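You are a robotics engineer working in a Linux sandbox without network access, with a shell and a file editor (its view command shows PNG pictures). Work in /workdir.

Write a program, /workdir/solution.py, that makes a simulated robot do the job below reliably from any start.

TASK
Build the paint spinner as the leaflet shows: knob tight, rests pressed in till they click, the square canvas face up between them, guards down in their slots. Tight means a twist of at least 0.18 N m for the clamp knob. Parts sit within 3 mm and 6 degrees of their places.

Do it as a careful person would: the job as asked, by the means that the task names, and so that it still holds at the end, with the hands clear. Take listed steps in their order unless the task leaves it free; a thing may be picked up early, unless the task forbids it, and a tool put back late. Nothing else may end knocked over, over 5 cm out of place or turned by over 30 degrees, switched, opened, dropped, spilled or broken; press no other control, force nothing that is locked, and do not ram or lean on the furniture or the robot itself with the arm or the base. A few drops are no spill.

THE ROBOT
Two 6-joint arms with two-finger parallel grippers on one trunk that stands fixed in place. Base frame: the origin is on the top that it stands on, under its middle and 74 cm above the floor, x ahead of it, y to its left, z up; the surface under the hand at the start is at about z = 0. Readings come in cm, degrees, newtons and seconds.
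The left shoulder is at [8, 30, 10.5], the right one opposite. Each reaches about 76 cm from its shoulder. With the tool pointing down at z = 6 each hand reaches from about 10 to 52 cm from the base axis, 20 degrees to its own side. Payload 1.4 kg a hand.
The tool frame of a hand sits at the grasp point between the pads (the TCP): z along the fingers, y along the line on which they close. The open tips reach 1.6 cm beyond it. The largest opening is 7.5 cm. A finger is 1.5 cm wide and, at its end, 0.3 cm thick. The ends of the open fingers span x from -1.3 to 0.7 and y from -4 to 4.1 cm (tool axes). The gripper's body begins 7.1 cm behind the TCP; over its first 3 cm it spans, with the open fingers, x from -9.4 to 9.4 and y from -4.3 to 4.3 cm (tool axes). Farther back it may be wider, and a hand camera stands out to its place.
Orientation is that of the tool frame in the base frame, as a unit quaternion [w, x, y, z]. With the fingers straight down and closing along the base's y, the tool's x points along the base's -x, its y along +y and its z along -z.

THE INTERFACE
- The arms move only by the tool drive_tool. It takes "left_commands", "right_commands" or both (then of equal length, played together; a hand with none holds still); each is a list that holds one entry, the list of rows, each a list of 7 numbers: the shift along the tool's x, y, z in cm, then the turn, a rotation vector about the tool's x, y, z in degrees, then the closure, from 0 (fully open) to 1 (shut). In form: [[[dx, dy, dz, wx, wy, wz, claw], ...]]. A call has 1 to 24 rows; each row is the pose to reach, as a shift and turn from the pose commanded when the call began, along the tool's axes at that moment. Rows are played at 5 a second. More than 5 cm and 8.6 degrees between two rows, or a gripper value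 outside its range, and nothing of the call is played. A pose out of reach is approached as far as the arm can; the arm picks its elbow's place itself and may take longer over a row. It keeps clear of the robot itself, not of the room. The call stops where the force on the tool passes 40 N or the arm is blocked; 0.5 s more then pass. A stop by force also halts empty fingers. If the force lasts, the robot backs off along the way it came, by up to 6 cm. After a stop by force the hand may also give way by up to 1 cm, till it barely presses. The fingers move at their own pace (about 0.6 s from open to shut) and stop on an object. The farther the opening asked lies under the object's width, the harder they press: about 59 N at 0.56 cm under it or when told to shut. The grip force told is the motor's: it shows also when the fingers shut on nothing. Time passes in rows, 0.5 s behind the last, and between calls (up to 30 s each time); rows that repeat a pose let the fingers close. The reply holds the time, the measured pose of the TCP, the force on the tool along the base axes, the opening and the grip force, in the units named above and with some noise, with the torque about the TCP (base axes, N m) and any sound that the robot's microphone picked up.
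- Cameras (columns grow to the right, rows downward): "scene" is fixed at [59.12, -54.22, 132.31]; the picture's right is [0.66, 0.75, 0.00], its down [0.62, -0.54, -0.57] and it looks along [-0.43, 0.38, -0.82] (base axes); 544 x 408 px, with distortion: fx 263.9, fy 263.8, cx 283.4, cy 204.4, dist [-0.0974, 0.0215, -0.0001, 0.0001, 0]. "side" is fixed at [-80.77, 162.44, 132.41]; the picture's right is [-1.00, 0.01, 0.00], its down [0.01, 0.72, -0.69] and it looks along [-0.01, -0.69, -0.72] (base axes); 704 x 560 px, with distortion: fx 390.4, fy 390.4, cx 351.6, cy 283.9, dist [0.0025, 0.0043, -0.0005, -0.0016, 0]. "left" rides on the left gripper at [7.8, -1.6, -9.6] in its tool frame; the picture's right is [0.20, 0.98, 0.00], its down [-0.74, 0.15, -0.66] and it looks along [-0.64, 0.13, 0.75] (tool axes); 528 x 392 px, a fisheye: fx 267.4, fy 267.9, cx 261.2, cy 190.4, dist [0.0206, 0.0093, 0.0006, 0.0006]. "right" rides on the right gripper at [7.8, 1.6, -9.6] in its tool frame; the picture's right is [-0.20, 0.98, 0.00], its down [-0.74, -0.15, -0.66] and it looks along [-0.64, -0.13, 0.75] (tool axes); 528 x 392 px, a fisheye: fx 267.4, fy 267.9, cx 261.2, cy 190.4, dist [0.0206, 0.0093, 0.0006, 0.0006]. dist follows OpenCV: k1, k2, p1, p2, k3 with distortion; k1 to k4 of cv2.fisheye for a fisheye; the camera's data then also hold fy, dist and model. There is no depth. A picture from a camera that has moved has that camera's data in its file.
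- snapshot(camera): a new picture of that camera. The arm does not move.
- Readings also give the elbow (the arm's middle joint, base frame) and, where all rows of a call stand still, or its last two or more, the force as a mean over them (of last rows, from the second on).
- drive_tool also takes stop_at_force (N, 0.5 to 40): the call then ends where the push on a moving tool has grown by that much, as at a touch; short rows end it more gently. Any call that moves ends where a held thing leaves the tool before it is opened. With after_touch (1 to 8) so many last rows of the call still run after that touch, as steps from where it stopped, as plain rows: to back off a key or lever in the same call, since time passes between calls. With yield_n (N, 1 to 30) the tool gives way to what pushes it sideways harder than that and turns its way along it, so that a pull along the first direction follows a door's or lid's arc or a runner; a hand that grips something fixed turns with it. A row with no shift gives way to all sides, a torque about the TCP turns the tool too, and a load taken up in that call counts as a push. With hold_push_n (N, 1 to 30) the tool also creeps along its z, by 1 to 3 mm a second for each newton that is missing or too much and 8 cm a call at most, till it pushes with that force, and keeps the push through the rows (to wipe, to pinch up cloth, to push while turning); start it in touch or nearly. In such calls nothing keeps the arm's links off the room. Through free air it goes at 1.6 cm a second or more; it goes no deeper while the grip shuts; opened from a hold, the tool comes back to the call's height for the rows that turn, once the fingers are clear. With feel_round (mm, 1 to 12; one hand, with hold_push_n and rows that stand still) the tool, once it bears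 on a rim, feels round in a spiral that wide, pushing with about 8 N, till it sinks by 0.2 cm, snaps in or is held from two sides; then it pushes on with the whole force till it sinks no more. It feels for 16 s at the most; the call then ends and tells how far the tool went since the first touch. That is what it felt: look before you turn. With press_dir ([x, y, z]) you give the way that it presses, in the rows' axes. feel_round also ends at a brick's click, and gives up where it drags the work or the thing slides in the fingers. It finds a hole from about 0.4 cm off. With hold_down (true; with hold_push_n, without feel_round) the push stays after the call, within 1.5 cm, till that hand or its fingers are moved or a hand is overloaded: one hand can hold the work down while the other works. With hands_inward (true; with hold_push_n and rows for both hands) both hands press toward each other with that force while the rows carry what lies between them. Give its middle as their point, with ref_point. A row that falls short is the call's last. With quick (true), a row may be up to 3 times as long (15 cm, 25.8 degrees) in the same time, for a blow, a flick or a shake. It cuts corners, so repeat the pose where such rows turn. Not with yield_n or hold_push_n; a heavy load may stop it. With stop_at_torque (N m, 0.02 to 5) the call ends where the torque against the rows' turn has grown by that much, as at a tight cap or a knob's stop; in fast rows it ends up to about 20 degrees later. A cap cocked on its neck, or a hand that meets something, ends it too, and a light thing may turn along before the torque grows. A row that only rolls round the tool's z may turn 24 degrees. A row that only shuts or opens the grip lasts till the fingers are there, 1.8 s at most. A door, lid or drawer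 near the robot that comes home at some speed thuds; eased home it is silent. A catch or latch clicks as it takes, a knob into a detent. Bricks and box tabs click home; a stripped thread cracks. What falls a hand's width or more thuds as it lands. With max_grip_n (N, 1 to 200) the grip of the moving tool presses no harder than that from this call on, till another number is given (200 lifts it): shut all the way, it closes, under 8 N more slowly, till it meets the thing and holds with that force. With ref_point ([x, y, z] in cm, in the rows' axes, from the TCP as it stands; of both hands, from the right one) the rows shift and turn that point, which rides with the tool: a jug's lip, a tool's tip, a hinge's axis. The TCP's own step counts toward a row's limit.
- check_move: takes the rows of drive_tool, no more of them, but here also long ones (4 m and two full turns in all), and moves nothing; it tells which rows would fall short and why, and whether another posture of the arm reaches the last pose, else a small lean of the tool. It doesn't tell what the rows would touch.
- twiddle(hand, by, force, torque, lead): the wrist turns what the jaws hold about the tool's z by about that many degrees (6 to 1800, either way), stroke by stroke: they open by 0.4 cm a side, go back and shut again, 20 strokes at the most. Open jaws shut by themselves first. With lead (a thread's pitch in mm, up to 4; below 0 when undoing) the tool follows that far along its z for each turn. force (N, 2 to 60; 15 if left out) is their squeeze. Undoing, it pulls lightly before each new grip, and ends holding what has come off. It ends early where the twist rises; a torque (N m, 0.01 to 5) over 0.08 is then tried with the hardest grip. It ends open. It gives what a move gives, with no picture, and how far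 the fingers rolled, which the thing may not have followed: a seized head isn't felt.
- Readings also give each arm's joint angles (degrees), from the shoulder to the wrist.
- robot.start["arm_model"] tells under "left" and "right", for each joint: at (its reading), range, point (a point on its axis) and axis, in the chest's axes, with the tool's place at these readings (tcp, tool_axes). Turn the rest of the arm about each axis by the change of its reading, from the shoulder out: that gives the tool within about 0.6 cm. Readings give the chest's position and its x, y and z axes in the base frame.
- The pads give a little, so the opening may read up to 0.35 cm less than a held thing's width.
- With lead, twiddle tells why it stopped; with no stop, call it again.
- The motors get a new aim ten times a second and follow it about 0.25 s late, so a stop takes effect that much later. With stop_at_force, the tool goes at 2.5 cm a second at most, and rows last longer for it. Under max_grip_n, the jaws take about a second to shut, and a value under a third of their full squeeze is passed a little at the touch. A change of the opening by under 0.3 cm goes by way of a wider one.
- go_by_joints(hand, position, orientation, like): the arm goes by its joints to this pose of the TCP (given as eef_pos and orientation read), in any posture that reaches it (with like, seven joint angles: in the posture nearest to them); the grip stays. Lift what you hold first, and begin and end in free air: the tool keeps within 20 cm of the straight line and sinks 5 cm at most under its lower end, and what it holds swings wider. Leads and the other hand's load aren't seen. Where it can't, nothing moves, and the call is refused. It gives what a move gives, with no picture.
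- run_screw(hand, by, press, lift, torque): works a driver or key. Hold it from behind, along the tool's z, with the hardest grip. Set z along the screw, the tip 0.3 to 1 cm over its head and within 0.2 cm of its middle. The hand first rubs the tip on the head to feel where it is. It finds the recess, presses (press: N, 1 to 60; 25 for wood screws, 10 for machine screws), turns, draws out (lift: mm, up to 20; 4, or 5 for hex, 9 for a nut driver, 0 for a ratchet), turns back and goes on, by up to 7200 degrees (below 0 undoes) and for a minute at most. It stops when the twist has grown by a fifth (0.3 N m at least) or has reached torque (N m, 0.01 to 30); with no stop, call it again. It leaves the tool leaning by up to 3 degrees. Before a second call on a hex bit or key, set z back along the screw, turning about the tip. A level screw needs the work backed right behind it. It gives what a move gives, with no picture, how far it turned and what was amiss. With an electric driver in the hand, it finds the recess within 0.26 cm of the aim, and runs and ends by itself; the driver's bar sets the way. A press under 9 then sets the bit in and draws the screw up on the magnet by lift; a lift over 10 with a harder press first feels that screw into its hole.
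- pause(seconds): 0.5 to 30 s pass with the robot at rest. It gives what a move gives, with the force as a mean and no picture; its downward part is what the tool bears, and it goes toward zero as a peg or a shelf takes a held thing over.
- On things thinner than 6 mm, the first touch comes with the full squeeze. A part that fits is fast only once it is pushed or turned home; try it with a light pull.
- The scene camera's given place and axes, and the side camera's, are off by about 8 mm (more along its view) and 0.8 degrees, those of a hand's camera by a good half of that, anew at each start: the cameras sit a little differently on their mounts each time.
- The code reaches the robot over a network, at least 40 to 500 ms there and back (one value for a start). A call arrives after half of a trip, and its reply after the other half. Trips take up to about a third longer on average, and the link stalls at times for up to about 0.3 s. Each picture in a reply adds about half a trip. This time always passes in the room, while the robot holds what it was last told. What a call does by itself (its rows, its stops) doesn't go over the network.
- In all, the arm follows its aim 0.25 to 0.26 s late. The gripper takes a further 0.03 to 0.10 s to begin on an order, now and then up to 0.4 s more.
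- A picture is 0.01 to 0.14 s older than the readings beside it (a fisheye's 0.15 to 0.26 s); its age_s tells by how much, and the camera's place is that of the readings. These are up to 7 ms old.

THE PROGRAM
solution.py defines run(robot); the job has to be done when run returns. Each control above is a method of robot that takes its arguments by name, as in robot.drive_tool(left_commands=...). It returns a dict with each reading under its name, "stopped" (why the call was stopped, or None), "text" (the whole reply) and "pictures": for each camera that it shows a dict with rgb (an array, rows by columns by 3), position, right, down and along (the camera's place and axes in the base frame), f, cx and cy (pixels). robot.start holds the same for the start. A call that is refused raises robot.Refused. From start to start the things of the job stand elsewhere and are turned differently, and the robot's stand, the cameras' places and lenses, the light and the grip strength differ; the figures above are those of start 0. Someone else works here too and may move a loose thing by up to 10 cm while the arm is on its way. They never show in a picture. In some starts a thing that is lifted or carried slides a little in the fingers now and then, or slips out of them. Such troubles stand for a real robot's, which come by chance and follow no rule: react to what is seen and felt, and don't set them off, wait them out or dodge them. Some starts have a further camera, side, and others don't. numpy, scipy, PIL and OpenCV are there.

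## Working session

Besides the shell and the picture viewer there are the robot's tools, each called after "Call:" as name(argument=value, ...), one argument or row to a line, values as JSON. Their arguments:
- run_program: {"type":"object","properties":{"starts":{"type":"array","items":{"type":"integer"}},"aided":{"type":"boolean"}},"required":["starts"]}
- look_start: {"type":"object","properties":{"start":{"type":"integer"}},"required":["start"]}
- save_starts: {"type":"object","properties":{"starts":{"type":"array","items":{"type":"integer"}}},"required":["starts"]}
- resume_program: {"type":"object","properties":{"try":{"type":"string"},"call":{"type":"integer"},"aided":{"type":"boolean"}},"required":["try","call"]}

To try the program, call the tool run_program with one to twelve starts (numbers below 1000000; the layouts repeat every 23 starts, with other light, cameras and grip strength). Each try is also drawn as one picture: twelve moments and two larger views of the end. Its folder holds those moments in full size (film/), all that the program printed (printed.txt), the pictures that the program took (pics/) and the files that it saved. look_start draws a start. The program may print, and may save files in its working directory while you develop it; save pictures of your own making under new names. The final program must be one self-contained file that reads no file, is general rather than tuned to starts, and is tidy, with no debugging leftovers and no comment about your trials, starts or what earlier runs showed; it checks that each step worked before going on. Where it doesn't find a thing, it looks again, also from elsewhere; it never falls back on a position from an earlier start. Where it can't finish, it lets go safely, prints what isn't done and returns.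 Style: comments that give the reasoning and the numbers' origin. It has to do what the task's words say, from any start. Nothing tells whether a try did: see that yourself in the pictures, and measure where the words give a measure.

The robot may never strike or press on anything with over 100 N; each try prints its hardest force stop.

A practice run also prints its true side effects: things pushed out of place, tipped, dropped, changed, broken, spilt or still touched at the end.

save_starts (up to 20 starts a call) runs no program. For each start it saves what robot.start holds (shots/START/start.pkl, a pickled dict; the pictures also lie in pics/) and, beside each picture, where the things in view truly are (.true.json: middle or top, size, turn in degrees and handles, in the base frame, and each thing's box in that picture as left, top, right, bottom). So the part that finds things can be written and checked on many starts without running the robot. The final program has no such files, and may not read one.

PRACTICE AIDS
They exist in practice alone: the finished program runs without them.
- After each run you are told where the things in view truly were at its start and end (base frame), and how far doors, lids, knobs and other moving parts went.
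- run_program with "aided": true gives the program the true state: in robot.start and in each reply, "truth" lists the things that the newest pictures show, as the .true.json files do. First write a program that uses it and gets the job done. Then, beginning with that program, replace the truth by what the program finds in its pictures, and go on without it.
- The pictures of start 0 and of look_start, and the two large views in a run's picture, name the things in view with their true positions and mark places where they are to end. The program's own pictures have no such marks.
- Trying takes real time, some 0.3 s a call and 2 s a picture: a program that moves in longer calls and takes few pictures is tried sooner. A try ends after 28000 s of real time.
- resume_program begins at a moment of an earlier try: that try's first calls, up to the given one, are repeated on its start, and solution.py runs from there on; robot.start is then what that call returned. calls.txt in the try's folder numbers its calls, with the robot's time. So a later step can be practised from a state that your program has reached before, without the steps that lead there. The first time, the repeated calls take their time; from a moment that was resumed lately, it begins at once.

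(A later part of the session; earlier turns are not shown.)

```bash
cd /workdir && cat dev/src/50_bench.py
```

```text
# ------------------------------------------------------------ looking round

class Thing:
    """One part, and how well its pictures fitted."""
    numbers = itertools.count(100)

    def __init__(self, kind, pose, score):
        self.kind, self.pose, self.score = kind, pose, score
        self.name = f"{kind.name} {next(self.numbers)}"
        self.is_sure = self.is_built_in = False

    @property
    def middle(self):
        return place(self.pose, self.kind.middle)


class Bench:
    """What is known of the bench, its walls and the things on it, and how to learn more."""

    def __init__(self, robot):
        self.robot = robot
        # Until the bench has been looked over, all that is lower than the guards counts as
        # taken, and the walls as standing just beyond where the hands start.
        self.solids = {
            "bench": Solid.spanning([-200, -200, -50], [200, 200, 0]),
            "unseen": Solid.spanning([14, -200, 0], [200, 200, 14.5]),
            "camera mast": Solid.spanning([-14, -5.5, 0], [5.5, 5.5, 70]),
            "leaflets": Solid.spanning([53, -200, 0], [200, 200, 200])}
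        self.left, self.right = self.arms = [Arm(robot, hand, self.solids) for hand in SIDE]
        self.left.other, self.right.other = self.right, self.left
        self.set_wall(self.right.tool()[1, 3] - 9)
        self.views, self.base, self.fingers = [], None, {}
        self.things, self.mistaken = [], []
        self.sightings = {arm: [] for arm in self.arms}
        self.rng = np.random.default_rng(1)

    def set_wall(self, y):
        self.wall_y = y
        self.solids["side wall"] = Solid.spanning([-200, -300, 0], [200, y, 200])

    def look(self, arm):
        self.views.append(arm.look())
        return self.views[-1]

    def raise_hands(self):
        """Straight up first, since a hand may start between two guards. The wrist's stop
        allows that height only with the tool leaning outward."""
        for arm in self.arms:
            tool = arm.tool()
            toward = heading(tool[:3, 3] - arm.foot)
            arm.straight(shift([*tool[:2, 3], 21]) @ hand_down(heading(-tool[:3, 0]), 24, toward), 1.5)
            arm.travel(self.parking(arm))

    def parking(self, arm):
        """Folded up over its own shoulder and turned aside, as far as the wall allows."""
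        swing = 25 if arm is self.left else -np.clip(1.8 * (arm.foot[1] - self.wall_y - 14), 0, 45)
        return np.array([swing, -25, 90, 80, 0, 0.0])

    def park(self, arm):
        if np.abs(arm.aim - self.parking(arm)).max() > 3:
            arm.travel(self.parking(arm))

    def go(self, arm, q, opening=None, rest=0, then=()):
        """Travels to a posture. The other arm gives way first, if it is near that or the ones to follow."""
        if arm.other.gap_to(*arm.balls(np.array([q, *then]))).min() < 3:
            self.park(arm.other)
        try:
            way = arm.find_way(q)
        except Trouble:
            self.park(arm.other)
            way = arm.find_way(q, 1.2)
        arm.travel(q, opening, rest, way)

    def measure_hand(self, arm):
        for lean in (0, -25, 25):
            if lean:
                arm.travel(self.parking(arm) + [0, 0, 0, -15, 0, lean])
            self.fingers[arm] = measure_fingers(self.look(arm))
            if self.fingers[arm]:
                arm.errors[MOUNT_ERROR] = self.fingers[arm][0]
                return
        raise Trouble(f"the {arm.hand} camera does not show its fingers")

    def viewpoints(self, arm, count=5000):
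        """Random postures that are well clear of everything and look down, with their cameras."""
        q = self.rng.uniform([-100, -35, 25, 35, -50, -114], [100, 55, 125, 86, 50, 114], (count, 6))
        cameras = arm.tool(q) @ arm.mount()
        good = place(cameras, [0, -0.4, 0.9])[:, 2] - cameras[:, 2, 3] < -0.65
        q, cameras = q[good], cameras[good]
        good = arm.clearance(q, 0.5) > 2.5
        return q[good], cameras[good]

    @staticmethod
    def sharpness(view, cameras, points):
        """Pixels to the cm on level ground, in the foreshortened direction; 0 where not shown."""
        sight = cameras[..., None, :3, 3] - points
        return view.shows(points, cameras) * view.focal[0] * sight[..., 2] / norm(sight) ** 2

    def look_over(self, arm, points, wanted):
        """Takes the picture that best covers `points`, each weighed by `wanted`."""
        q, cameras = self.viewpoints(arm)
        sharp = self.sharpness(self.narrow_view[arm], cameras, points)
        gain = np.clip((sharp - 4) / 3, 0, 1) @ wanted / (1 + np.abs(q - arm.q).max(1) / 300)
        arm.travel(q[gain.argmax()], 0.5, 2)
        return self.look(arm)

    def find_base(self, arm):
        points = grid([32, 38, 44], np.arange(-34, 10, 4), [TRAY_Z])
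        wanted = np.ones(len(points))
        for _ in range(8):
            view = self.look_over(arm, points, wanted)
            guess = guess_base(view)
            sighting = guess is not None and sight_base(view, guess, (3, 5), 9)
            if sighting:
                pose = view.pose @ sighting.seen
                self.sightings[arm].append(sighting)
                return upright(pose[:3, 3] * [1, 1, 0], heading(pose[:3, 0]))
            wanted[view.shows(points)] *= 0.4
        raise Trouble("the spinner base is not to be seen")

    def calibrate_arm(self, arm):
        """Looks at the base from seven postures, as unlike each other as can be."""
        is_known, sightings = self.base is not None, self.sightings[arm]
        if not is_known:
            self.base = self.find_base(arm)
        taken = [arm.q]
        for _ in range(14):
            q, cameras = self.viewpoints(arm, 12000)
            good = (self.sharpness(self.narrow_view[arm], cameras, place(self.base, MARK_POINTS)) - 3).clip(0, 3).sum(1)
            q = q[good >= min(0.85 * good.max(), np.sort(good)[-25])]
            unlike = norm((q[:, None] - taken) * [2, 1, 1, 1.5, 1.5, 0.7]).min(1)
            taken.append(q[(unlike - 0.15 * np.abs(q - arm.q).max(1)).argmax()])
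            arm.travel(taken[-1], 0.5, 3)
            view = self.look(arm)
            guess = self.base if len(sightings) >= 3 else guess_base(view)
            sighting = guess is not None and sight_base(view, guess, (3, 5), 8)
            if sighting:
                sightings.append(sighting)
                self.base = calibrate(arm, self.fingers[arm], sightings, self.base, is_known)
            if len(sightings) == 7:
                break
        if len(sightings) < 4:
            raise Trouble(f"the {arm.hand} camera does not make out the base")
        for view in self.views:
            view.update_pose()
        arm.colour_cast = measure_colour_cast([s.view for s in sightings], self.base)

    def get_ready(self):
        self.raise_hands()
        self.narrow_view = {}
        for arm in (self.right, self.left):
            self.measure_hand(arm)
            self.narrow_view[arm] = View(self.robot.start["pictures"][arm.hand], arm, arm.q)
            self.narrow_view[arm].clear = self.narrow_view[arm].clear_of_hand(0.5)

    # The room

    def find_wall(self):
        """The side wall is no nearer than the bench's wood has been seen to go."""
        ys = np.arange(self.wall_y + 8, -130, -1.0)
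        wood = plan_of(self.views, "wood", np.arange(0, 55.0), ys, 0)[0]
        is_bench = ndimage.maximum_filter1d((wood > 0.6).sum(0) >= 10, 3, origin=-1)
        self.set_wall(min(self.wall_y, ys[is_bench.argmin()] + 1.5))

    def find_leaflets(self):
        """Leaflets lean back by about 30 degrees wherever the far side of the bench shows no wood.
        Their feet are in one line, where the wood gives way to paper, 18 cm before the wall."""
        xs, ys = np.arange(44, 66, 0.5), np.arange(self.wall_y, 90, 1.0)
        wood, seen = plan_of(self.views, "wood", xs, ys, 0, self.screens())
        paper = plan_of(self.views, "white", xs, ys, 0, self.screens())[0]
        is_bare = ~ndimage.binary_opening((wood[xs > 58] > 0.5).mean(0) < 0.4, np.ones(10))
        evidence = ((wood - paper) * seen)[:, ~is_bare].sum(1)
        foot = min(xs[np.cumsum(evidence + 1).argmax()], 58)
        del self.solids["leaflets"]
        self.solids["back wall"] = Solid.spanning([foot + 17, -200, 0], [200, 200, 200])
        for number, (run,) in enumerate(ndimage.find_objects(ndimage.label(~is_bare)[0])):
            self.solids[f"leaflet {number}"] = Solid.spanning(
                [0, ys[run][0] - 2, -1], [25, ys[run][-1] + 2, 32], shift([foot - 0.5, 0, 0]) @ turn(1, 25))

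    def add_base(self):
        solids = self.solids
        solids["tray"] = Solid.spanning([-BASE_HALF, -BASE_HALF, 0], [BASE_HALF, BASE_HALF, TRAY_Z], self.base)
        solids["seat"] = Solid(self.base @ shift(UP), [1.5, 1.5, SEAT_Z - 1.15], True)
        solids["pin"] = Solid(self.base @ shift(PIN_TOP / 2 * UP), [0.5, 0.5, PIN_TOP / 2], True)
        for side in range(4):
            frame = self.base @ turn(2, 90 * side)
            solids[f"rim {side}"] = Solid.spanning([11, -BASE_HALF, 0], [BASE_HALF, BASE_HALF, 2.8], frame)
            solids[f"post {side}"] = Solid.spanning([POST_INNER, POST_INNER, 0], [BASE_HALF, BASE_HALF, POST_TOP], frame)

    def screens(self, but="nothing"):
        """The solids that are large enough to hide a part from a camera."""
        names = ("guard", "canvas", "stand", "post", "rim", "hub", "camera mast")
        return [solid for name, solid in self.solids.items() if name.startswith(names) and not name.startswith(but)]

    def cover(self, arm, count, near=None):
        """Takes pictures of the bench, or of the part of it `near` a place, till all of it has been seen twice."""
        for _ in range(count):
            points = grid(np.arange(4, 60, 3), np.arange(self.wall_y - 5, 42, 3), [0.5])
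            times = np.zeros(len(points))
            for view in self.views:
                is_hidden = np.any([solid.hides(view.eye, points) for solid in self.screens()], 0)
                times += ramp(self.sharpness(view, view.pose, points), 4, 7) * np.where(is_hidden, 0.25, 1)
            wanted = np.clip(2 - times, 0, 2) ** 2 * (norm(points - arm.foot) < norm(points - arm.other.foot) + 8)
            if near is not None:
                wanted *= norm(points - near) < 15
            if wanted.sum() < (40 if near is None else 8):
                break
            self.look_over(arm, points, wanted)
            self.find_wall()

    def survey(self):
        self.get_ready()
        for arm in (self.right, self.left):
            self.park(arm.other)
            self.calibrate_arm(arm)
            self.add_base()
            self.find_wall()
            self.cover(arm, 10 if arm is self.right else 7)
        self.take_stock()

    def take_stock(self):
        for kind in KINDS:
            self.recognise(kind)
        self.find_leaflets()
        guards, canvases = self.loose(GUARD), self.loose(CANVAS)
        if guards:
            middle = np.mean([guard.middle for guard in guards], 0)
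            self.solids["stand"] = Solid(upright([*middle[:2], 2], heading(guards[0].pose[:3, 0])), [6.3, 7.7, 2])
        for canvas in canvases:
            self.solids["pedestal"] = Solid(shift([*canvas.middle[:2], 1.6]), [3.1, 3.1, 1.6], True)
        # What else lies about, such as another kit's parts, is flat and is only to be flown over.
        del self.solids["unseen"]
        self.solids["clutter"] = Solid.spanning([-200, -200, -50], [200, 200, 2.2])

    # The parts

    def loose(self, kind):
        return [thing for thing in self.things if thing.kind is kind and not thing.is_built_in]

    def put(self, thing, pose):
        """Notes where a thing is; with None, that it is no longer there."""
        for name in [name for name in self.solids if name.startswith(thing.name)]:
            del self.solids[name]
        self.things = [other for other in self.things if other is not thing]
        if pose is not None:
            kind, thing.pose = thing.kind, pose
            self.things.append(thing)
            self.solids[thing.name] = Solid(pose @ shift(kind.middle), kind.size / 2, kind.is_round)
            for radius, low, high in kind.pins:
                self.solids[f"{thing.name} {low}"] = Solid(
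                    pose @ shift((low + high) / 2 * UP), [radius, radius, (high - low) / 2], True)

    def ground_under(self, point):
        """The height of what a small part over this point would stand on."""
        supports = [solid for name, solid in self.solids.items() if name.startswith(("board", "tray")) or " arm" in name]
        return max([0] + [round(2 * solid.half[2], 1) for solid in supports
                          if solid.distance(np.r_[point[:2], 0.6]) < 0])

    def best_fit(self, kind, pose, views, reaches):
        """Fits a part standing upright. A round one that fits badly so is tried leaning and lying too."""
        screens, fits = self.screens(kind.name), []
        levels = kind.levels if len(kind.levels) == 1 else {0, self.ground_under(pose[:3, 3]) or 1.2}
        for level, along in grid(sorted(levels), np.arange(-2.4, 2.5, 0.6) if kind is GUARD else [0]):
            start = shift((level - pose[2, 3]) * UP) @ pose @ shift([along, 0, 0])
            fitted, score = fit_part(kind, start, views, [1, 1, 0.02, 0.05, 0.05, 5], reaches, screens)
            hovers = kind.is_round and abs(level - self.ground_under(fitted[:3, 3])) > 0.5
            fits.append((fitted, score - 0.15 * hovers - 0.05 * (level == 1.2 and not kind.is_round)))
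        pose, score = max(fits, key=lambda fit: fit[1])
        if kind.is_round and 0.2 < score < 0.8:
            slants = (45, 90) if kind.reversible else (40, 90, 180)
            axes = {tuple(np.round(hand_down(0, 180 - slant, yaw)[:3, 2], 3) + 0) for slant, yaw in grid(slants, range(0, 360, 45))}
            for axis in sorted(axes):
                start = kind.resting(pose[:3, 3], np.array(axis), 0.3 * pose[2, 3])
                fit = fit_part(kind, start, views, [0.7, 0.7, 0.7, 20, 20, 1], reaches, screens)
                if fit[1] > score + 0.06 and place(fit[0], kind.middle)[2] > kind.middle[2] - 0.2:
                    fits.append(fit)
        pose, score = max(fits, key=lambda fit: fit[1])
        return kind.turned_over(pose) if kind.reversible and tilt(pose) > 90 else pose, score

    def recognise(self, kind):
        """Picks the parts of a kind that are still missing out of the pictures at hand."""
        missing = kind.count - sum(thing.kind is kind for thing in self.things)
        taken = [self.solids[thing.name] for thing in self.things if thing.kind.tint == kind.tint]
        taken += [Solid(shift(point), [1.2, 1.2, 1], True) for other, point in self.mistaken if other is kind]
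        found = []
        for pose in likely_places(kind, self.views, (-2, self.wall_y - 2), (66, 46), missing + (9 if kind is SPACER else 3),
                                  self.screens(kind.name), taken):
            face = place(pose, kind.pieces[0].mean(0) * UP)
            views = [view for view in self.views if view.shows(face)
                     and not any(solid.hides(view.eye, face) for solid in self.screens(kind.name))]
            views.sort(key=lambda view: norm(view.eye - face) / (0.2 + view.shows(place(pose, kind.pieces[0])).mean()))
            found.append(Thing(kind, *self.best_fit(kind, pose, views[:5], (5, 3, 2))))
            if sum(thing.score > 0.8 for thing in found) >= missing:
                break
        for thing in sorted(found, key=lambda thing: -thing.score):
            is_new = all(norm(thing.middle - other.middle) > 1.5 for other in self.things if other.kind is kind)
            if missing and is_new and thing.score > 0.35:
                thing.is_sure = thing.score > 0.78 and tilt(thing.pose) < 5
                self.put(thing, thing.pose)
                missing -= 1
        note(kind.name, *['%.2f%s' % (t.score, '*' * (t in self.things)) for t in found])

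    def camera_postures(self, arm, point, near, far, ignore=(), count=5000):
        """Random free postures whose camera has `point` in the open part of its picture."""
        draw = self.rng.uniform
        tools = hand_down(draw(-180, 180, count), draw(0, 75, count), draw(-180, 180, count))
        cameras = tools @ arm.mount()
        in_picture = unit(np.c_[draw(-0.45, 0.45, count), draw(-0.45, -0.3, count), np.ones(count)])
        rays = (cameras[:, :3, :3] @ in_picture[..., None])[..., 0]
        eyes = point - rays * draw(near, far, (count, 1))
        tools[:, :3, 3] = eyes - cameras[:, :3, 3]
        q = arm.joints_for(tools)
        good = np.flatnonzero(room_in_joints(q) > 3)[:900]
        if len(good):
            good = good[arm.clearance(q[good], 0.5, ignore=ignore) > 2.5]
        return q[good], eyes[good]

    def inspect(self, thing):
        """Three close pictures from unlike sides settle what a thing is and how it lies.
        From straight above, the ceiling light would glare on it."""
        kind, views = thing.kind, []
        arm = min(self.arms, key=lambda arm: norm(thing.middle - arm.foot) + 15 * SIDE[arm.hand])
        q, eyes = self.camera_postures(arm, thing.middle, 13 + kind.size[0] / 2, 30, ["other arm"])
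        corners = place(thing.pose, kind.balls()[:, :3])
        cost = norm(eyes - thing.middle) / 5 + np.abs(unit(eyes - thing.middle)[:, 2] - 0.75) * 6
        cost += [10 * np.any([solid.hides(eye, corners) for solid in self.screens(kind.name)], 0).mean() for eye in eyes]
        for _ in range(3 if len(q) else 0):
            best = (cost + np.abs(q - arm.q).max(1) / 150).argmin()
            cost += 3 * (unit(eyes - thing.middle) @ unit(eyes[best] - thing.middle)).clip(0) ** 2
            self.go(arm, q[best], 0.5, 3)
            views.append(self.look(arm))
        start = upright(thing.middle * [1, 1, 0], heading(thing.pose[:3, 0]))
        pose, thing.score = self.best_fit(kind, start, views, (12, 8, 5, 3, 2))
        thing.is_sure = thing.score > 0.6
        self.put(thing, pose if thing.is_sure else None)
        if not thing.is_sure:
            self.mistaken.append((kind, thing.middle))
        note('inspect', thing.name, thing.score, place(pose, kind.middle), tilt(pose))
```

```bash
cd /workdir && cat dev/src/60_hands.py; cat dev/harness.py dev/build.py dev/ed.py dev/lg.py dev/replay.py
```

```text
# ---------------------------------------------------------------- handling

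# The last 2.8 cm of a finger's gripping face, as points (x, z) of the tool frame.
PAD = grid(np.arange(-3, 0.56, 0.05), np.arange(-1.2, 1.61, 0.05))
PAD = PAD[PAD[:, 0] > -0.72 - 0.89 * (1.4 - PAD[:, 1]).clip(0)]
# How far the fingers reach down a part's sides: to 1.5 mm and more above its underside.
BITE = {BEARING: 0.66, SPACER: 1.1, HUB: 1.9, BLACK_ARM: 0.95, ORANGE_ARM: 0.95, KNOB: 1.4, REST: 1.25, GUARD: 2.6}
# How far it is lifted straight: out of its hole or stand and over what lies about.
LIFT = {GUARD: 6.0, CANVAS: 2.5}
APPROACH = 3.0
NO_LOAD = np.zeros((0, 4))


def symmetries(kind):
    return turn(2, np.arange(0, 360, 15 if kind.is_round else 360 / kind.turns))


def grip_width(kind):
    return kind.size[2 if kind is CANVAS else 1]


def side_grasps(kind):
    """Tool poses that grip a part across its y axis, and what speaks against each. The tool may
    lean about that axis, since the wrist's stop rules out an upright tool far from the shoulder."""
    options = []
    # An arm is held beside its notch, where the other arm is to lie, best with the notch in view.
    places = {0: 0} if kind.is_round else {3: 0, 4.5: 0.4, 6.2: 1, 7.5: 2, -3.4: 1.5, -5.5: 2, -7.4: 3}
    if kind is GUARD:
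        places = {x: (x / 6) ** 2 for x in np.arange(-9, 9.1, 1.5)}
    for lean in range(-84, 91, 6):
        tool = hand_down(0, lean)
        pad = PAD @ tool[:3, [0, 2]].T
        low = pad[:, 2].min()
        offset = [-pad[pad[:, 2] < low + BITE[kind], 0].mean(), 0, kind.size[2] - BITE[kind] - low]
        if kind.is_round and not -36 <= lean <= 48:
            offset = kind.middle - place(tool, [-0.15, 0, 1.1])
        options += [(shift([x, 0, 0]) @ shift(offset) @ tool, cost + ((lean - 6) / (45 if kind is GUARD else 22)) ** 2)
                    for x, cost in places.items()]
    tools, costs = map(np.array, zip(*options))
    return tools, tools, costs


def canvas_grasps():
    """The canvas is wider than the hand opens, so it is gripped by its thickness, beside the middle
    of an edge, where a rest will be. Near the bench the hand has to dip; the canvas then tips by as
    much when the fingers shut. Returns the tool poses before and after that, and their costs."""
    options = []
    for side, (along, slant), roll, dip in itertools.product(
            (-1, 1), [(4, -15), (4, 0), (4.2, 15), (4.6, 30), (5.1, 45)], (-90, 90), range(0, 25, 4)):
        at = upright([-5.1, side * along, 0.9], -side * slant)
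        options.append([at @ hand_down(0, 90 - d) @ turn(2, roll) @ shift([0.6, 0, -0.3]) for d in (dip, 0)]
                       + [(dip / 9) ** 2])
    return map(np.array, zip(*options))


class Hold:
    """How a part is to be taken, and then how it sits in the hand."""

    def __init__(self, arm, thing, source, taking, holding, opening, way_out, goal, cost):
        self.arm, self.thing, self.kind, self.source = arm, thing, thing.kind, source
        self.taking, self.holding, self.opening, self.way_out = taking, holding, opening, way_out
        self.goal, self.cost = goal, cost
        self.in_tool = inverse(holding)
        self.in_camera = inverse(arm.mount()) @ self.in_tool

    @property
    def pose(self):
        return self.arm.tool() @ self.in_tool

    def tool_for(self, pose):
        return pose @ inverse(self.in_tool)


class Lost(Trouble):
    """A part is not where it was: it has been moved, or has slipped from the fingers."""


class Hands(Bench):
    """Takes parts up, carries them and brings them over their places."""

    def strain(self, arm, tools, opening, ignore=()):
        """What speaks against each series of tool poses: joints near their stops, things near the
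        hand. At a series' first pose the fingertips may all but touch the ground."""
        q = arm.joints_for(tools)
        room = room_in_joints(q).min(-1)
        costs, good = np.full(room.shape, np.inf), room > 2
        if good.any():
            gaps = arm.clearance(q[good], opening, NO_LOAD, ("clutter", "other arm", *ignore))
            costs[good] = np.where(gaps.min(1) > 0.05, 3 * ramp(gaps[:, 1:].min(1), 0.7, 0) ** 2, np.inf)
        return costs + 2 * ramp(room, 9, 2) ** 2 + (np.nan_to_num(q[..., 0, 4:] / [80, 200]) ** 2).sum(-1)

    def way_out(self, thing):
        """The shift that frees a part: straight up, or aslant from under an overhang."""
        balls, lift = thing.kind.balls(), LIFT.get(thing.kind, 3.0)
        ways = np.array([UP] + [hand_down(0, 180 - slant, yaw)[:3, 2] for slant, yaw in grid([30, 55], range(0, 360, 30))])
        points = place(thing.pose, balls[:, :3]) + ways[:, None, None] * lift * np.array([0.55, 0.8, 1])[:, None, None]
        gaps = np.min([solid.distance(points) - balls[:, 3] for name, solid in self.solids.items()
                       if not name.startswith((thing.name, "clutter", "stand"))], 0).min((1, 2))
        return lift * ways[0 if gaps[0] > 0.35 else gaps.argmax()]

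    def plan_hold(self, thing, goals, rise, goal_costs=0.0, arms=None):
        """The best way to take a thing so that the same hand can lower it by `rise` into one of `goals`."""
        kind, best = thing.kind, None
        taking, holding, costs = canvas_grasps() if kind is CANVAS else side_grasps(kind)
        sources = thing.pose @ symmetries(kind)
        if kind.reversible and tilt(thing.pose) > 60:
            sources = np.vstack([sources, kind.turned_over(sources)])
        width, way_out = grip_width(kind), self.way_out(thing)
        for arm in arms or (self.right, self.left):
            at = goals[:, None] @ holding
            series = [at, shift(0.6 * UP) @ at, at @ shift(-2.5 * UP), shift((rise + 1) * UP) @ at]
            placing = self.strain(arm, np.stack(series, 2), width + 1, [thing.name]) + np.reshape(goal_costs, (-1, 1))
            # The right hand does the work where it can, so that the left one is free to watch.
            later = placing.min(0) + costs + (arm is self.left and kind is not GUARD)
            usable = np.flatnonzero(later < min(later.min() + 9, best.cost if best else np.inf))
            for spare, cost in ((2.2, 0), (1.1, 0.6), (0.6, 2)) if len(usable) else ():
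                if best and best.cost < later.min() + cost:
                    break
                at = sources[:, None] @ taking[usable]
                series = [at, shift(0.6 * UP * (kind is not CANVAS)) @ at, at @ shift(-APPROACH / 2 * UP),
                          at @ shift(-APPROACH * UP)]
                total = self.strain(arm, np.stack(series, 2), width + spare) + later[usable] + cost
                good = np.isfinite(total)
                lifted = shift(np.outer([0.5, 1], way_out)) @ at[good][:, None]
                total[good] += 0.5 * self.strain(arm, lifted, width, [thing.name])
                i, j = np.unravel_index(total.argmin(), total.shape)
                if total[i, j] < (best.cost if best else np.inf):
                    best = Hold(arm, thing, sources[i], taking[usable[j]], holding[usable[j]], width + spare,
                                way_out, goals[placing[:, usable[j]].argmin()], total[i, j])
        return best

    def sight_loose(self, hold, reach):
        """Where the part lies as this hand's camera sees it, which cancels the errors of the hand's pose."""
        kind, view, screens = hold.kind, self.look(hold.arm), self.screens(hold.kind.name)
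        slant = 0.02 if tilt(hold.source) < 5 else 2
        spread = [0.5, 0.5, 0.02 if slant < 1 else 0.5, slant, slant, 0.01 if kind.is_round else 3]
        starts = [shift([x, y, 0]) @ hold.source for x, y in grid(*[[0, -reach, reach]] * 2)]
        pose, score = max((fit_part(kind, start, [view], spread, (8, 5, 3, 2), screens) for start in starts),
                          key=lambda fit: fit[1] - 0.05 * norm(fit[0][:3, 3] - hold.source[:3, 3]))
        # One picture tells little of the distance, so the part is slid along the line of sight to its known height.
        sight = place(pose, kind.middle) - view.eye
        if slant > 1:
            pose = shift(sight * (place(hold.source, kind.middle) - view.eye - sight)[2] / sight[2]) @ pose
        note('sight', kind.name, score, pose[:3, 3] - hold.source[:3, 3])
        if score < 0.45:
            raise Lost(f"the {kind.name} is no longer where it was")
        hold.source = pose

    def take(self, hold):
        arm, kind, width = hold.arm, hold.kind, grip_width(hold.kind)
        tool = hold.source @ hold.taking
        self.go(arm, arm.joints_for(tool @ shift(-APPROACH * UP)), hold.opening, 3, [arm.joints_for(tool)])
        arm.accept_position()
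        self.sight_loose(hold, 0.5)
        for _ in range(3):
            tool = hold.source @ hold.taking
            if arm.straight(tool, 0.7, 3):
                raise Trouble(f"something is in the way to the {kind.name}")
            arm.settle(tool, UP, 0.1, 2)
            self.sight_loose(hold, 0.25)
            if norm(place(hold.source @ hold.taking, UP) - place(arm.tool(), UP)) < 0.25:
                break
        found = inverse(hold.source) @ arm.tool()
        if abs(arm.grip(0, 40) - width + 0.1) > 0.4:
            raise Lost(f"the fingers shut to {arm.width} cm on the {kind.name}")
        # The pads centre the part and square it between them; along them it stays as it was found.
        off = untwist(inverse(hold.taking) @ found) * [1, 0, 1, 0, 1, 0]
        hold.in_tool = inverse(hold.holding @ twist(off))
        hold.in_camera = inverse(arm.mount()) @ hold.in_tool
        note('gripped', arm.width, off)
        self.put(hold.thing, None)
        balls = kind.balls()
        arm.load = np.c_[place(hold.in_tool, balls[:, :3]), balls[:, 3]]
        if arm.straight(shift(hold.way_out) @ arm.tool(arm.aim), 0.8, 1):
            raise Trouble(f"the {kind.name} is caught")
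        self.check_grip(hold)

    @staticmethod
    def check_grip(hold):
        if abs(hold.arm.width - grip_width(hold.kind) + 0.1) > min(0.4, grip_width(hold.kind) / 2):
            raise Lost(f"the {hold.kind.name} has slipped from the fingers")

    def look_anchored(self, arm):
        """A picture whose camera pose is set right by the marks on the tray, if it shows enough of them."""
        view = self.look(arm)
        sighting = sight_base(view, self.base)
        if sighting:
            note('anchor', arm.hand, sighting.marks, place(self.base @ inverse(sighting.seen) @ inverse(view.pose), self.base[:3, 3] + 6 * UP) - self.base[:3, 3] - 6 * UP)
            view.pose, view.doubt = self.base @ inverse(sighting.seen), 0.04
        return view

    def post_watcher(self, arm, points):
        """Puts a hand where its camera sees `points` past the other hand, and from another side than that does."""
        middle, screens = points.mean(0), self.screens() + [arm.other]
        marks = place(self.base, MARK_POINTS)
        other_sight = unit((arm.other.tool() @ arm.other.mount())[:3, 3] - middle)
        q, eyes = self.camera_postures(arm, middle, 24, 50)
        q, eyes = np.vstack([arm.q, q]), np.vstack([(arm.tool() @ arm.mount())[:3, 3], eyes])
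        merit = (norm(np.cross(unit(eyes - middle), other_sight)) - norm(eyes - middle) / 40
                 - 0.7 * unit(eyes - middle)[:, 2] ** 2 - np.abs(q - arm.q).max(1) / 600
                 - 2 * ramp(arm.other.gap_to(*arm.balls(q)), 8, 3))
        merit[0] += 0.35
        for i, camera in enumerate(arm.tool(q) @ arm.mount()):
            for wanted, weight in ((points, 2), (marks, 0.8)):
                hidden = np.any([screen.hides(eyes[i], wanted) for screen in screens], 0)
                merit[i] += weight * np.mean(self.narrow_view[arm].shows(wanted, camera) & ~hidden)
        if merit.argmax():
            arm.travel(q[merit.argmax()], 0.5, 3)

    def sight_held(self, hold, views):
        """Measures how the part sits in the hand; views[0] is that hand's own."""
        kind, start = hold.kind, views[0].pose @ hold.in_camera
        across = np.abs(hold.in_tool[1, :3])
        spread = np.r_[0.4 - 0.25 * across, 1 + 3 * across] * [1, 1, 1, 1, 1, 0.01 if kind.is_round else 1]
        pose, score = fit_part(kind, start, views, spread, (8, 5, 3, 2, 1.5), self.screens() + [hold.arm])
        note('held', kind.name, score, untwist(inverse(start) @ pose))
        hold.in_camera, hold.in_tool = inverse(views[0].pose) @ pose, inverse(hold.arm.tool()) @ pose
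        return score

    def bring(self, hold, pose, step=0.8, mouth=(0, 0, 0)):
        """Moves the held part to a pose in free air, with its point `mouth` exactly over its place."""
        if hold.arm.straight(hold.tool_for(pose), step, 3):
            raise Trouble(f"the {hold.kind.name} met something on its way")
        hold.arm.settle(hold.tool_for(pose), place(hold.in_tool, mouth))

    def carry(self, hold, rise):
        """Carries the part to `rise` above its goal and has both cameras look at it there."""
        arm, hover = hold.arm, shift(rise * UP) @ hold.goal
        self.go(arm, arm.joints_for(hold.tool_for(shift(UP) @ hover)), None, 2, [arm.joints_for(hold.tool_for(hold.goal))])
        self.check_grip(hold)
        arm.accept_position()
        self.bring(hold, hover)
        self.post_watcher(arm.other, place(hover, hold.kind.pieces[0][::len(hold.kind.pieces[0]) // 14 + 1]))


# ======================= development harness (not in the final program)
import pickle as _pk, time as _tm, traceback as _tb
np.set_printoptions(precision=2, suppress=True, linewidth=170)
class Rec:
    def __init__(s, robot):
        s._r = robot; s.start = robot.start; s.Refused = robot.Refused; s.log = []; s.truth = {}; s.time = 0; s.n = 0; s.last_truth = []; s.real = {}
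        s._note('start', {}, robot.start)
    def _note(s, n, k, r):
        s.time = r.get('time', s.time)
        if r.get('truth') and (n in ('start', 'snapshot')):
            s.last_truth = r['truth']
            for t in r['truth']:
                L = s.truth.setdefault(t['name'], [])
                L[:] = [u for u in L if norm(np.subtract(u['centre'], t['centre'])) > 1.5] + [t]
        c = dict(r); c['pictures'] = {h: dict(p, rgb=cv2.imencode('.png', p['rgb'])[1]) for h, p in r.get('pictures', {}).items()}
        s.log.append((n, k, c))
    def __getattr__(s, n):
        def f(**k):
            t = _tm.time(); s.n += 1
            try: r = getattr(s._r, n)(**k)
            except s._r.Refused as e:
                s.log.append((n, k, {'refused': str(e)})); raise
            s.real[n] = s.real.get(n, 0) + _tm.time() - t
            s._note(n, k, r)
            if r.get('stopped'): note('stopped:', r['stopped'][:150])
            for l in r.get('text', '').split('\n'):
                if n != 'snapshot' and not l.startswith(('time', 'left_', 'right_', 'chest', 'head', 'stopped', 'left joints', 'right joints', 'hardest', 'stops so')): note('text:', l[:300])
            return r
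        return f
REC = None
def note(*a): print('[%d %.0fs]' % (REC.n, REC.time) if REC else '', *[round(float(x), 2) if isinstance(x, (float, np.floating)) else x for x in a], file=_NOTES, flush=True)
import sys as _sys
_NOTES = _sys.stdout
_run = run
def run(robot):
    global REC, _NOTES
    live = not hasattr(type(robot), 'is_replay')
    if live: _NOTES = open('notes.txt', 'w')
    REC = Rec(robot); t = _tm.time(); c = _tm.process_time()
    try: _run(REC)
    except Exception:
        if not live: raise
        print(_tb.format_exc()[-700:]); note(_tb.format_exc())
    note('real', round(_tm.time() - t), 'cpu', round(_tm.process_time() - c), {k: round(v) for k, v in REC.real.items()})
    if live: _pk.dump(REC.log, open('log.pkl', 'wb'))
import glob,sys
src=''.join(open(f).read() for f in sorted(glob.glob('/workdir/dev/src/*.py')))
for f in sys.argv[1:]: src+='\n'+open(f).read()
src+=open('/workdir/dev/harness.py').read()
compile(src,'solution.py','exec'); open('/workdir/solution.py','w').write(src)
import glob
def edit(n,*pairs):
    p=glob.glob('/workdir/dev/src/%s*.py'%n)[0] if isinstance(n,int) else n; s=open(p).read()
    for a,b in zip(pairs[::2],pairs[1::2]):
        if isinstance(a,tuple):
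            assert s.count(a[0])==1,(s.count(a[0]),a[0]); i=s.index(a[0]); j=s.index(a[1],i+1) if a[1] else len(s); s=s[:i]+b+s[j:]
        else:
            assert s.count(a)==1,(s.count(a),a); s=s.replace(a,b)
    open(p,'w').write(s)
import pickle,sys,numpy as np
np.set_printoptions(precision=1,suppress=True,linewidth=170)
L=pickle.load(open(sys.argv[1]+'/log.pkl','rb')); a,b=int(sys.argv[2]),int(sys.argv[3]); h=sys.argv[4] if len(sys.argv)>4 else 'right'
for i in range(a,min(b+1,len(L))):
    n,k,r=L[i]
    if n=='snapshot' or 'refused' in r: print(i,n,r.get('refused','')); continue
    print(i,n,{x:(len(v[0]) if 'commands' in x else v) for x,v in k.items()},'t',r['time'],'p',r[h+'_eef_pos'],'q',r[h+'_joint angles'],'F',r.get(h+'_mean force',r[h+'_wrist_force']),'M',r[h+'_wrist_torque'],'w',r[h+'_grip_width'],r[h+'_gripper_force'],r['stopped'] or '')
import pickle,cv2,sys,numpy as np
class End(BaseException): pass
class Refused(Exception): pass
def dec(r):
    r=dict(r); r['pictures']={h:dict(p,rgb=cv2.imdecode(p['rgb'],1)) for h,p in r.get('pictures',{}).items()}; return r
class Replay:
    is_replay=True; Refused=Refused
    def __init__(s,path,upto=10**9):
        s.log=pickle.load(open(path+'/log.pkl','rb')); s.start=dec(s.log[0][2]); s.i=0; s.upto=upto
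    def __getattr__(s,n):
        def f(**k):
            s.i+=1
            if s.i>=len(s.log) or s.i>s.upto: raise End('end of log')
            m,kk,r=s.log[s.i]
            if m!=n: raise End(f'diverged at {s.i}: {m} logged, {n} asked')
            if 'refused' in r: raise Refused(r['refused'])
            return dec(r)
        return f
def replay(path,src=None,upto=10**9,patch=None):
    G={'__name__':'sol'}; f=src or path+'/solution.py'; exec(compile(open(f).read(),f,'exec'),G)
    if patch: patch(G)
    B=[]; init=G['Bench'].__init__
    def ini(s,*a): B.append(s); init(s,*a)
    G['Bench'].__init__=ini
    try: G['run'](Replay(path,upto))
    except End as e: print(e)
    return G,B[0]
if __name__=='__main__': replay(*sys.argv[1:])
```

```bash
cd /workdir && cat runs/009_start5/notes.txt | cut -c1-260; echo ------; cat runs/009_start15/notes.txt | cut -c1-260 | head -30; python3 dev/lg.py runs/009_start15 36 41; ls runs/009_start15; cat dev/lib.py
```

```text
[77 187s] guard 0.88* 0.92* 0.09 0.77* 0.88* 0.23 0.54
[77 187s] canvas 0.72* 0.18 0.14 0.19
[77 187s] board 0.52* 0.04 0.21 0.15
[77 187s] orange arm 0.83*
[77 187s] black arm 0.70* 0.29 0.24 0.18
[77 187s] hub 0.84*
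[77 187s] rest 0.87* 0.87* 0.88* 0.86*
[77 187s] knob 0.88*
[77 187s] bearing 0.78* 0.89* 0.09 0.15 0.09
[77 187s] spacer 0.69* 0.50 0.49 0.22 0.34 0.18 0.20 0.17 0.31 0.13
[77 187s] == bearing 127 right 0.0 [ 0.1   0.   -0.99] 4.8
[79 216s] sight bearing 0.75 [ 0.25  0.22 -0.01]
[81 219s] sight bearing 0.86 [ 0.07  0.07 -0.  ]
[82 222s] gripped 2.42 [ 0.17 -0.   -0.05  0.    0.03 -0.  ]
[93 246s] anchor right 14 [-0.03 -0.07 -0.34]
[94 246s] anchor left 8 [-0.02 -0.24  0.12]
[94 246s] held bearing 0.82 [-0.22 -0.    0.23 -0.43  1.68  0.  ]
[94 246s] seen [-0.11 -0.21  6.27] tilt 1.8 yaw 45.2
[94 246s]    TRUE bearing [-0.1 -0.2] [6.2, 7.0] yaw 59.0 tilt 1
[99 256s] brought [ 0.01 -0.04  6.24] tilt 0.5 yaw 45.0
[100 256s] anchor right 14 [ 0.01 -0.07 -0.36]
[101 256s] anchor left 8 [-0.01 -0.23  0.12]
[101 256s] held bearing 0.88 [-0.02  0.    0.03 -0.35  0.43  0.  ]
[101 256s] seen [ 0.02 -0.06  6.28] tilt 0.8 yaw 45.0
[101 256s]    TRUE bearing [0. 0.] [6.1, 7.0] yaw 59.0 tilt 1
[103 260s] brought [ 0.05 -0.01  5.83] tilt 0.1 yaw 45.0
[104 263s] down to 5.0 [0.01 0.05 4.96] tilt 0.1 yaw 45.0 [3.51 3.5  0.65] 2.42
[105 266s] down to 2.6 [0.07 0.07 2.61] tilt 0.4 yaw 45.0 [-2.27 -1.93 -0.76] 2.42
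[106 268s] down to 2.1 [ 0.07 -0.02  2.48] tilt 0.3 yaw 45.1 [0.42 0.75 7.9 ] 2.43
[107 270s] down to 1.1 [ 0.01 -0.03  2.21] tilt 0.8 yaw 45.1 [ 0.09  0.02 22.87] 2.44
[108 273s] down to -0.4 [-0.16 -0.24  1.46] tilt 0.5 yaw 45.1 [-1.06 -0.65 33.  ] 2.44
[109 275s] eased [ 0.06 -0.04  2.35] tilt 1.6 yaw 45.0 [-2.55 -1.66 10.85]
[112 280s] anchor right 13 [-0.08 -0.01 -0.3 ]
[113 280s] anchor left 8 [-0.01 -0.22  0.15]
[113 280s] set 0.48 [0.03 0.01 2.56] tilt 1.0 yaw 45.0
[113 280s]    TRUE bearing [0. 0.] [2.5, 3.3] yaw 58.0 tilt 0
[115 286s] stopped: stopped in row 6 (right hand): the held thing left the tool; the commanded pose is now the measured one
[115 286s] Traceback (most recent call last):
  File "solution.py", line 1624, in run
    try: _run(REC)
         ~~~~^^^^^
  File "solution.py", line 1564, in run
    if not th.is_sure: b.inspect(th)
                       ~~~~~~~~~^^^^
  File "solution.py", line 1305, in inspect
    self.go(arm, q[best], 0.5, 3)
    ~~~~~~~^^^^^^^^^^^^^^^^^^^^^^
  File "solution.py", line 1047, in go
    arm.travel(q, opening, rest, way)
    ~~~~~~~~~~^^^^^^^^^^^^^^^^^^^^^^^
  File "solution.py", line 425, in travel
    raise Trouble(stopped)
<run_path>.Trouble: stopped in row 6 (right hand): the held thing left the tool; the commanded pose is now the measured one

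[115 286s] real 242 cpu 50 {'drive_tool': 152, 'snapshot': 40}
------
[40 101s] stopped: stopped in row 12 (right hand): the arm was blocked (forearm on something outside); the commanded pose is now the measured one
[40 101s] text: the right forearm leant on something, up to 29 N
[40 101s] Traceback (most recent call last):
  File "solution.py", line 1624, in run
    try: _run(REC)
         ~~~~^^^^^
  File "solution.py", line 1560, in run
    b=Hands(robot); b.survey(); top=SEAT_Z; cross=None
                    ~~~~~~~~^^
  File "solution.py", line 1193, in survey
    self.cover(arm, 10 if arm is self.right else 7)
    ~~~~~~~~~~^^^^^^^^^^^^^^^^^^^^^^^^^^^^^^^^^^^^^
  File "solution.py", line 1183, in cover
    self.look_over(arm, points, wanted)
    ~~~~~~~~~~~~~~^^^^^^^^^^^^^^^^^^^^^
  File "solution.py", line 1079, in look_over
    arm.travel(q[gain.argmax()], 0.5, 2)
    ~~~~~~~~~~^^^^^^^^^^^^^^^^^^^^^^^^^^
  File "solution.py", line 425, in travel
    raise Trouble(stopped)
<run_path>.Trouble: stopped in row 12 (right hand): the arm was blocked (forearm on something outside); the commanded pose is now the measured one

[40 101s] real 78 cpu 10 {'drive_tool': 51, 'snapshot': 18}
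36 drive_tool {'right_commands': 15} t 93.4 p [31.49, -6.46, 20.59] q [35.0, -3.1, 0.0, 93.6, 69.0, 88.8, 102.3] F [0.52, -0.34, 1.39] M [-0.01, 0.03, 0.03] w 0.57 0.0 
37 snapshot 
38 drive_tool {'right_commands': 11} t 97.2 p [34.79, -17.65, 19.26] q [3.2, -14.5, 0.0, 113.6, 60.4, 65.0, 113.4] F [2.12, 0.12, 0.71] M [0.0, 0.05, 0.01] w 0.57 0.0 
39 snapshot 
40 drive_tool {'right_commands': 13} t 101.0 p [33.65, -41.48, 18.95] q [-51.8, -3.6, 0.0, 110.6, 71.0, 46.7, 90.4] F [-0.3, 1.3, -1.7] M [-0.01, -0.03, 0.01] w 0.57 0.1 stopped in row 12 (right hand): the arm was blocked (forearm on something outside); the commanded pose is now the measured one
calls.txt
film
film.png
log.pkl
notes.txt
pics
printed.txt
solution.py
import glob,pickle,sys,time
exec(compile(''.join(open(f).read() for f in sorted(glob.glob('/workdir/dev/src/*.py'))),'/workdir/dev/all.py','exec'))
open('/workdir/dev/all.py','w').write(''.join(open(f).read() for f in sorted(glob.glob('/workdir/dev/src/*.py'))))
np.set_printoptions(precision=2,suppress=True,linewidth=170)
def note(*a): print(*a)
class _R: pass
def load_views(path):
    D=pickle.load(open(path+'/views.pkl','rb')); st=pickle.load(open('/workdir/shots/3/start.pkl','rb')); r=_R(); r.start=st
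    arms={h:Arm(r,h,{}) for h in SIDE}; V=[]
    for d in D['views']:
        a=arms[d['hand']]; a.errors=d['errors']; a.width=d['width']
        v=View(dict(st['pictures'][d['hand']],rgb=cv2.imdecode(d['rgb'],1)),a,d['q']); v.tag=d['tag']; V.append(v)
    for a in arms.values(): a.colour_cast=measure_colour_cast([v for v in V if v.arm is a][:8],D['base'])
    D['V']=V; del D['views']; return D
def mosaic(ims,n,path='/workdir/dev/a.png'):
    h=max(i.shape[0] for i in ims); w=max(i.shape[1] for i in ims); R=(len(ims)+n-1)//n
    M=np.zeros((R*h,n*w,3),np.uint8)
    for k,i in enumerate(ims): M[k//n*h:k//n*h+i.shape[0],k%n*w:k%n*w+i.shape[1]]=i if i.ndim==3 else i[...,None]
    cv2.imwrite(path,M[...,::-1])
def crop(v,p,half,size,img=None):
    c=v.pixels(np.array(p,float)) if len(p)==3 else np.array(p,float); s=size/(2*half)
    M=np.array([[s,0,size/2-s*c[0]],[0,s,size/2-s*c[1]]]); return cv2.warpAffine(v.rgb if img is None else img,M,(size,size),flags=cv2.INTER_CUBIC),M
def rect(v,p,half,size):
    "upright perspective crop centred on p; half in cm"
    d=unit(p-v.eye); r=unit(np.cross(d,UP)); dn=np.cross(d,r); a=np.linspace(-half,half,size)
    P=p+a[None,:,None]*r+a[:,None,None]*dn; px=v.pixels(P).astype(np.float32)
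    def to(X):
        X=np.asarray(X,float)-v.eye; X=X*(norm(p-v.eye)/(X@d))[...,None]; return np.stack([X@r,X@dn],-1)/half*(size-1)/2+(size-1)/2
    return cv2.remap(v.rgb,px[...,0],px[...,1],cv2.INTER_CUBIC),to
SURVEYS=['runs/007_start0','runs/007_start3']+sorted(glob.glob('runs/008_*'))
TN={'bearing':'ball bearing','spacer':'brass spacer','hub':'spinner hub','black arm':'black spinner arm','orange arm':'orange spinner arm','knob':'clamp knob','rest':'canvas rest','canvas':'square canvas','guard':'splash guard'}
def true_pose(D,k,t): return D['W']@upright(t['centre'],t['yaw'])@shift(-k.middle-UP*{'hub':1.3,'rest':.15}.get(k.name,0))
def draw(k,P,v,half=None,size=200,reach=2.5):
    im,to=rect(v,place(P,k.pieces[0].mean(0)*[0,0,1]),half or k.size.max()*.55+1.2,size); tr=trace(k,P,v,reach)
    if tr:
        for p,m in zip(to(place(P,tr[0])),tr[3]): cv2.circle(im,tuple((p*8).round().astype(int)),5,(int(255*(1-m)),int(255*m),255*int(m<.5)),-1,cv2.LINE_AA,3)
    return im
def wire(im,to,S,col=(0,255,0)):
    if S.is_round: E=[(a,b) for z in (-1,1) for R in [ring(S.half[0],z*S.half[2])] for a,b in zip(R,np.roll(R,1,0))]
    else:
        C=grid([-1,1],[-1,1],[-1,1]); E=[(a*S.half,b*S.half) for a in C for b in C if (b-a).sum()==2 and np.abs(b-a).sum()==2]
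    for a,b in E:
        p=to(place(S.pose,np.linspace(a,b,8))); cv2.polylines(im,[np.clip(p*8,-1e5,1e5).round().astype(np.int32)],False,col,1,cv2.LINE_AA,3)
def bench_of(D):
    r=_R(); r.start=pickle.load(open('/workdir/shots/3/start.pkl','rb')); b=Bench(r); b.base=D['base']
    for a in b.arms:
        o=[v.arm for v in D['V'] if v.arm.hand==a.hand][0]; a.errors=o.errors; a.colour_cast=o.colour_cast
    b.add_base(); return b
def against_truth(b,W,truth):
    out=[]
    for t in b.things:
        k=t.kind; d=[(place(t.pose,k.middle+UP*{'hub':1.3,'rest':.15}.get(k.name,0))-place(W,np.array(u['centre'])),u['tilt']) for u in truth.get(TN.get(k.name,'spinner parts board'),[])]
        d=min(d,key=lambda x:norm(x[0])) if d else (np.ones(3)*9,0)
        if k is not BOARD and (5>norm(d[0])>.65 or norm(d[0])>7 or abs(d[0][2])>.3 or abs(d[1]-tilt(t.pose))>4 or not t.is_sure): out.append('%s %.2f %s tilt %d/%d'%(k.name,t.score,d[0].round(1),tilt(t.pose),d[1]))
    return '; '.join(out+['NO '+k.name for k in KINDS if sum(t.kind is k for t in b.things)<k.count])
def why(b,arm,tools,opening,ignore=()):
    import collections
    q=arm.joints_for(tools.reshape(-1,4,4)); ok=room_in_joints(q)>2; C=collections.Counter(joints=int((~ok).sum())); best=(-99,)
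    for i in np.flatnonzero(ok):
        c,r=arm.balls(q[i],opening,NO_LOAD); tot=float(arm.clearance(q[i],opening,NO_LOAD,('clutter','other arm',*ignore)))
        g={n:(s.distance(c)-r) for n,s in b.solids.items() if not n.startswith(('clutter',*ignore))}; n=min(g,key=lambda n:g[n].min())
        key='ok' if tot>.05 else 'wrist' if tot==-99 else 'own' if tot<g[n].min()-1e-6 else n[:8]+':%.1f'%r[g[n].argmin()]
        C[key]+=1
        if tot>best[0]: best=(round(tot,2),key,n,int(i),q[i].round())
    return C.most_common(7),best
```

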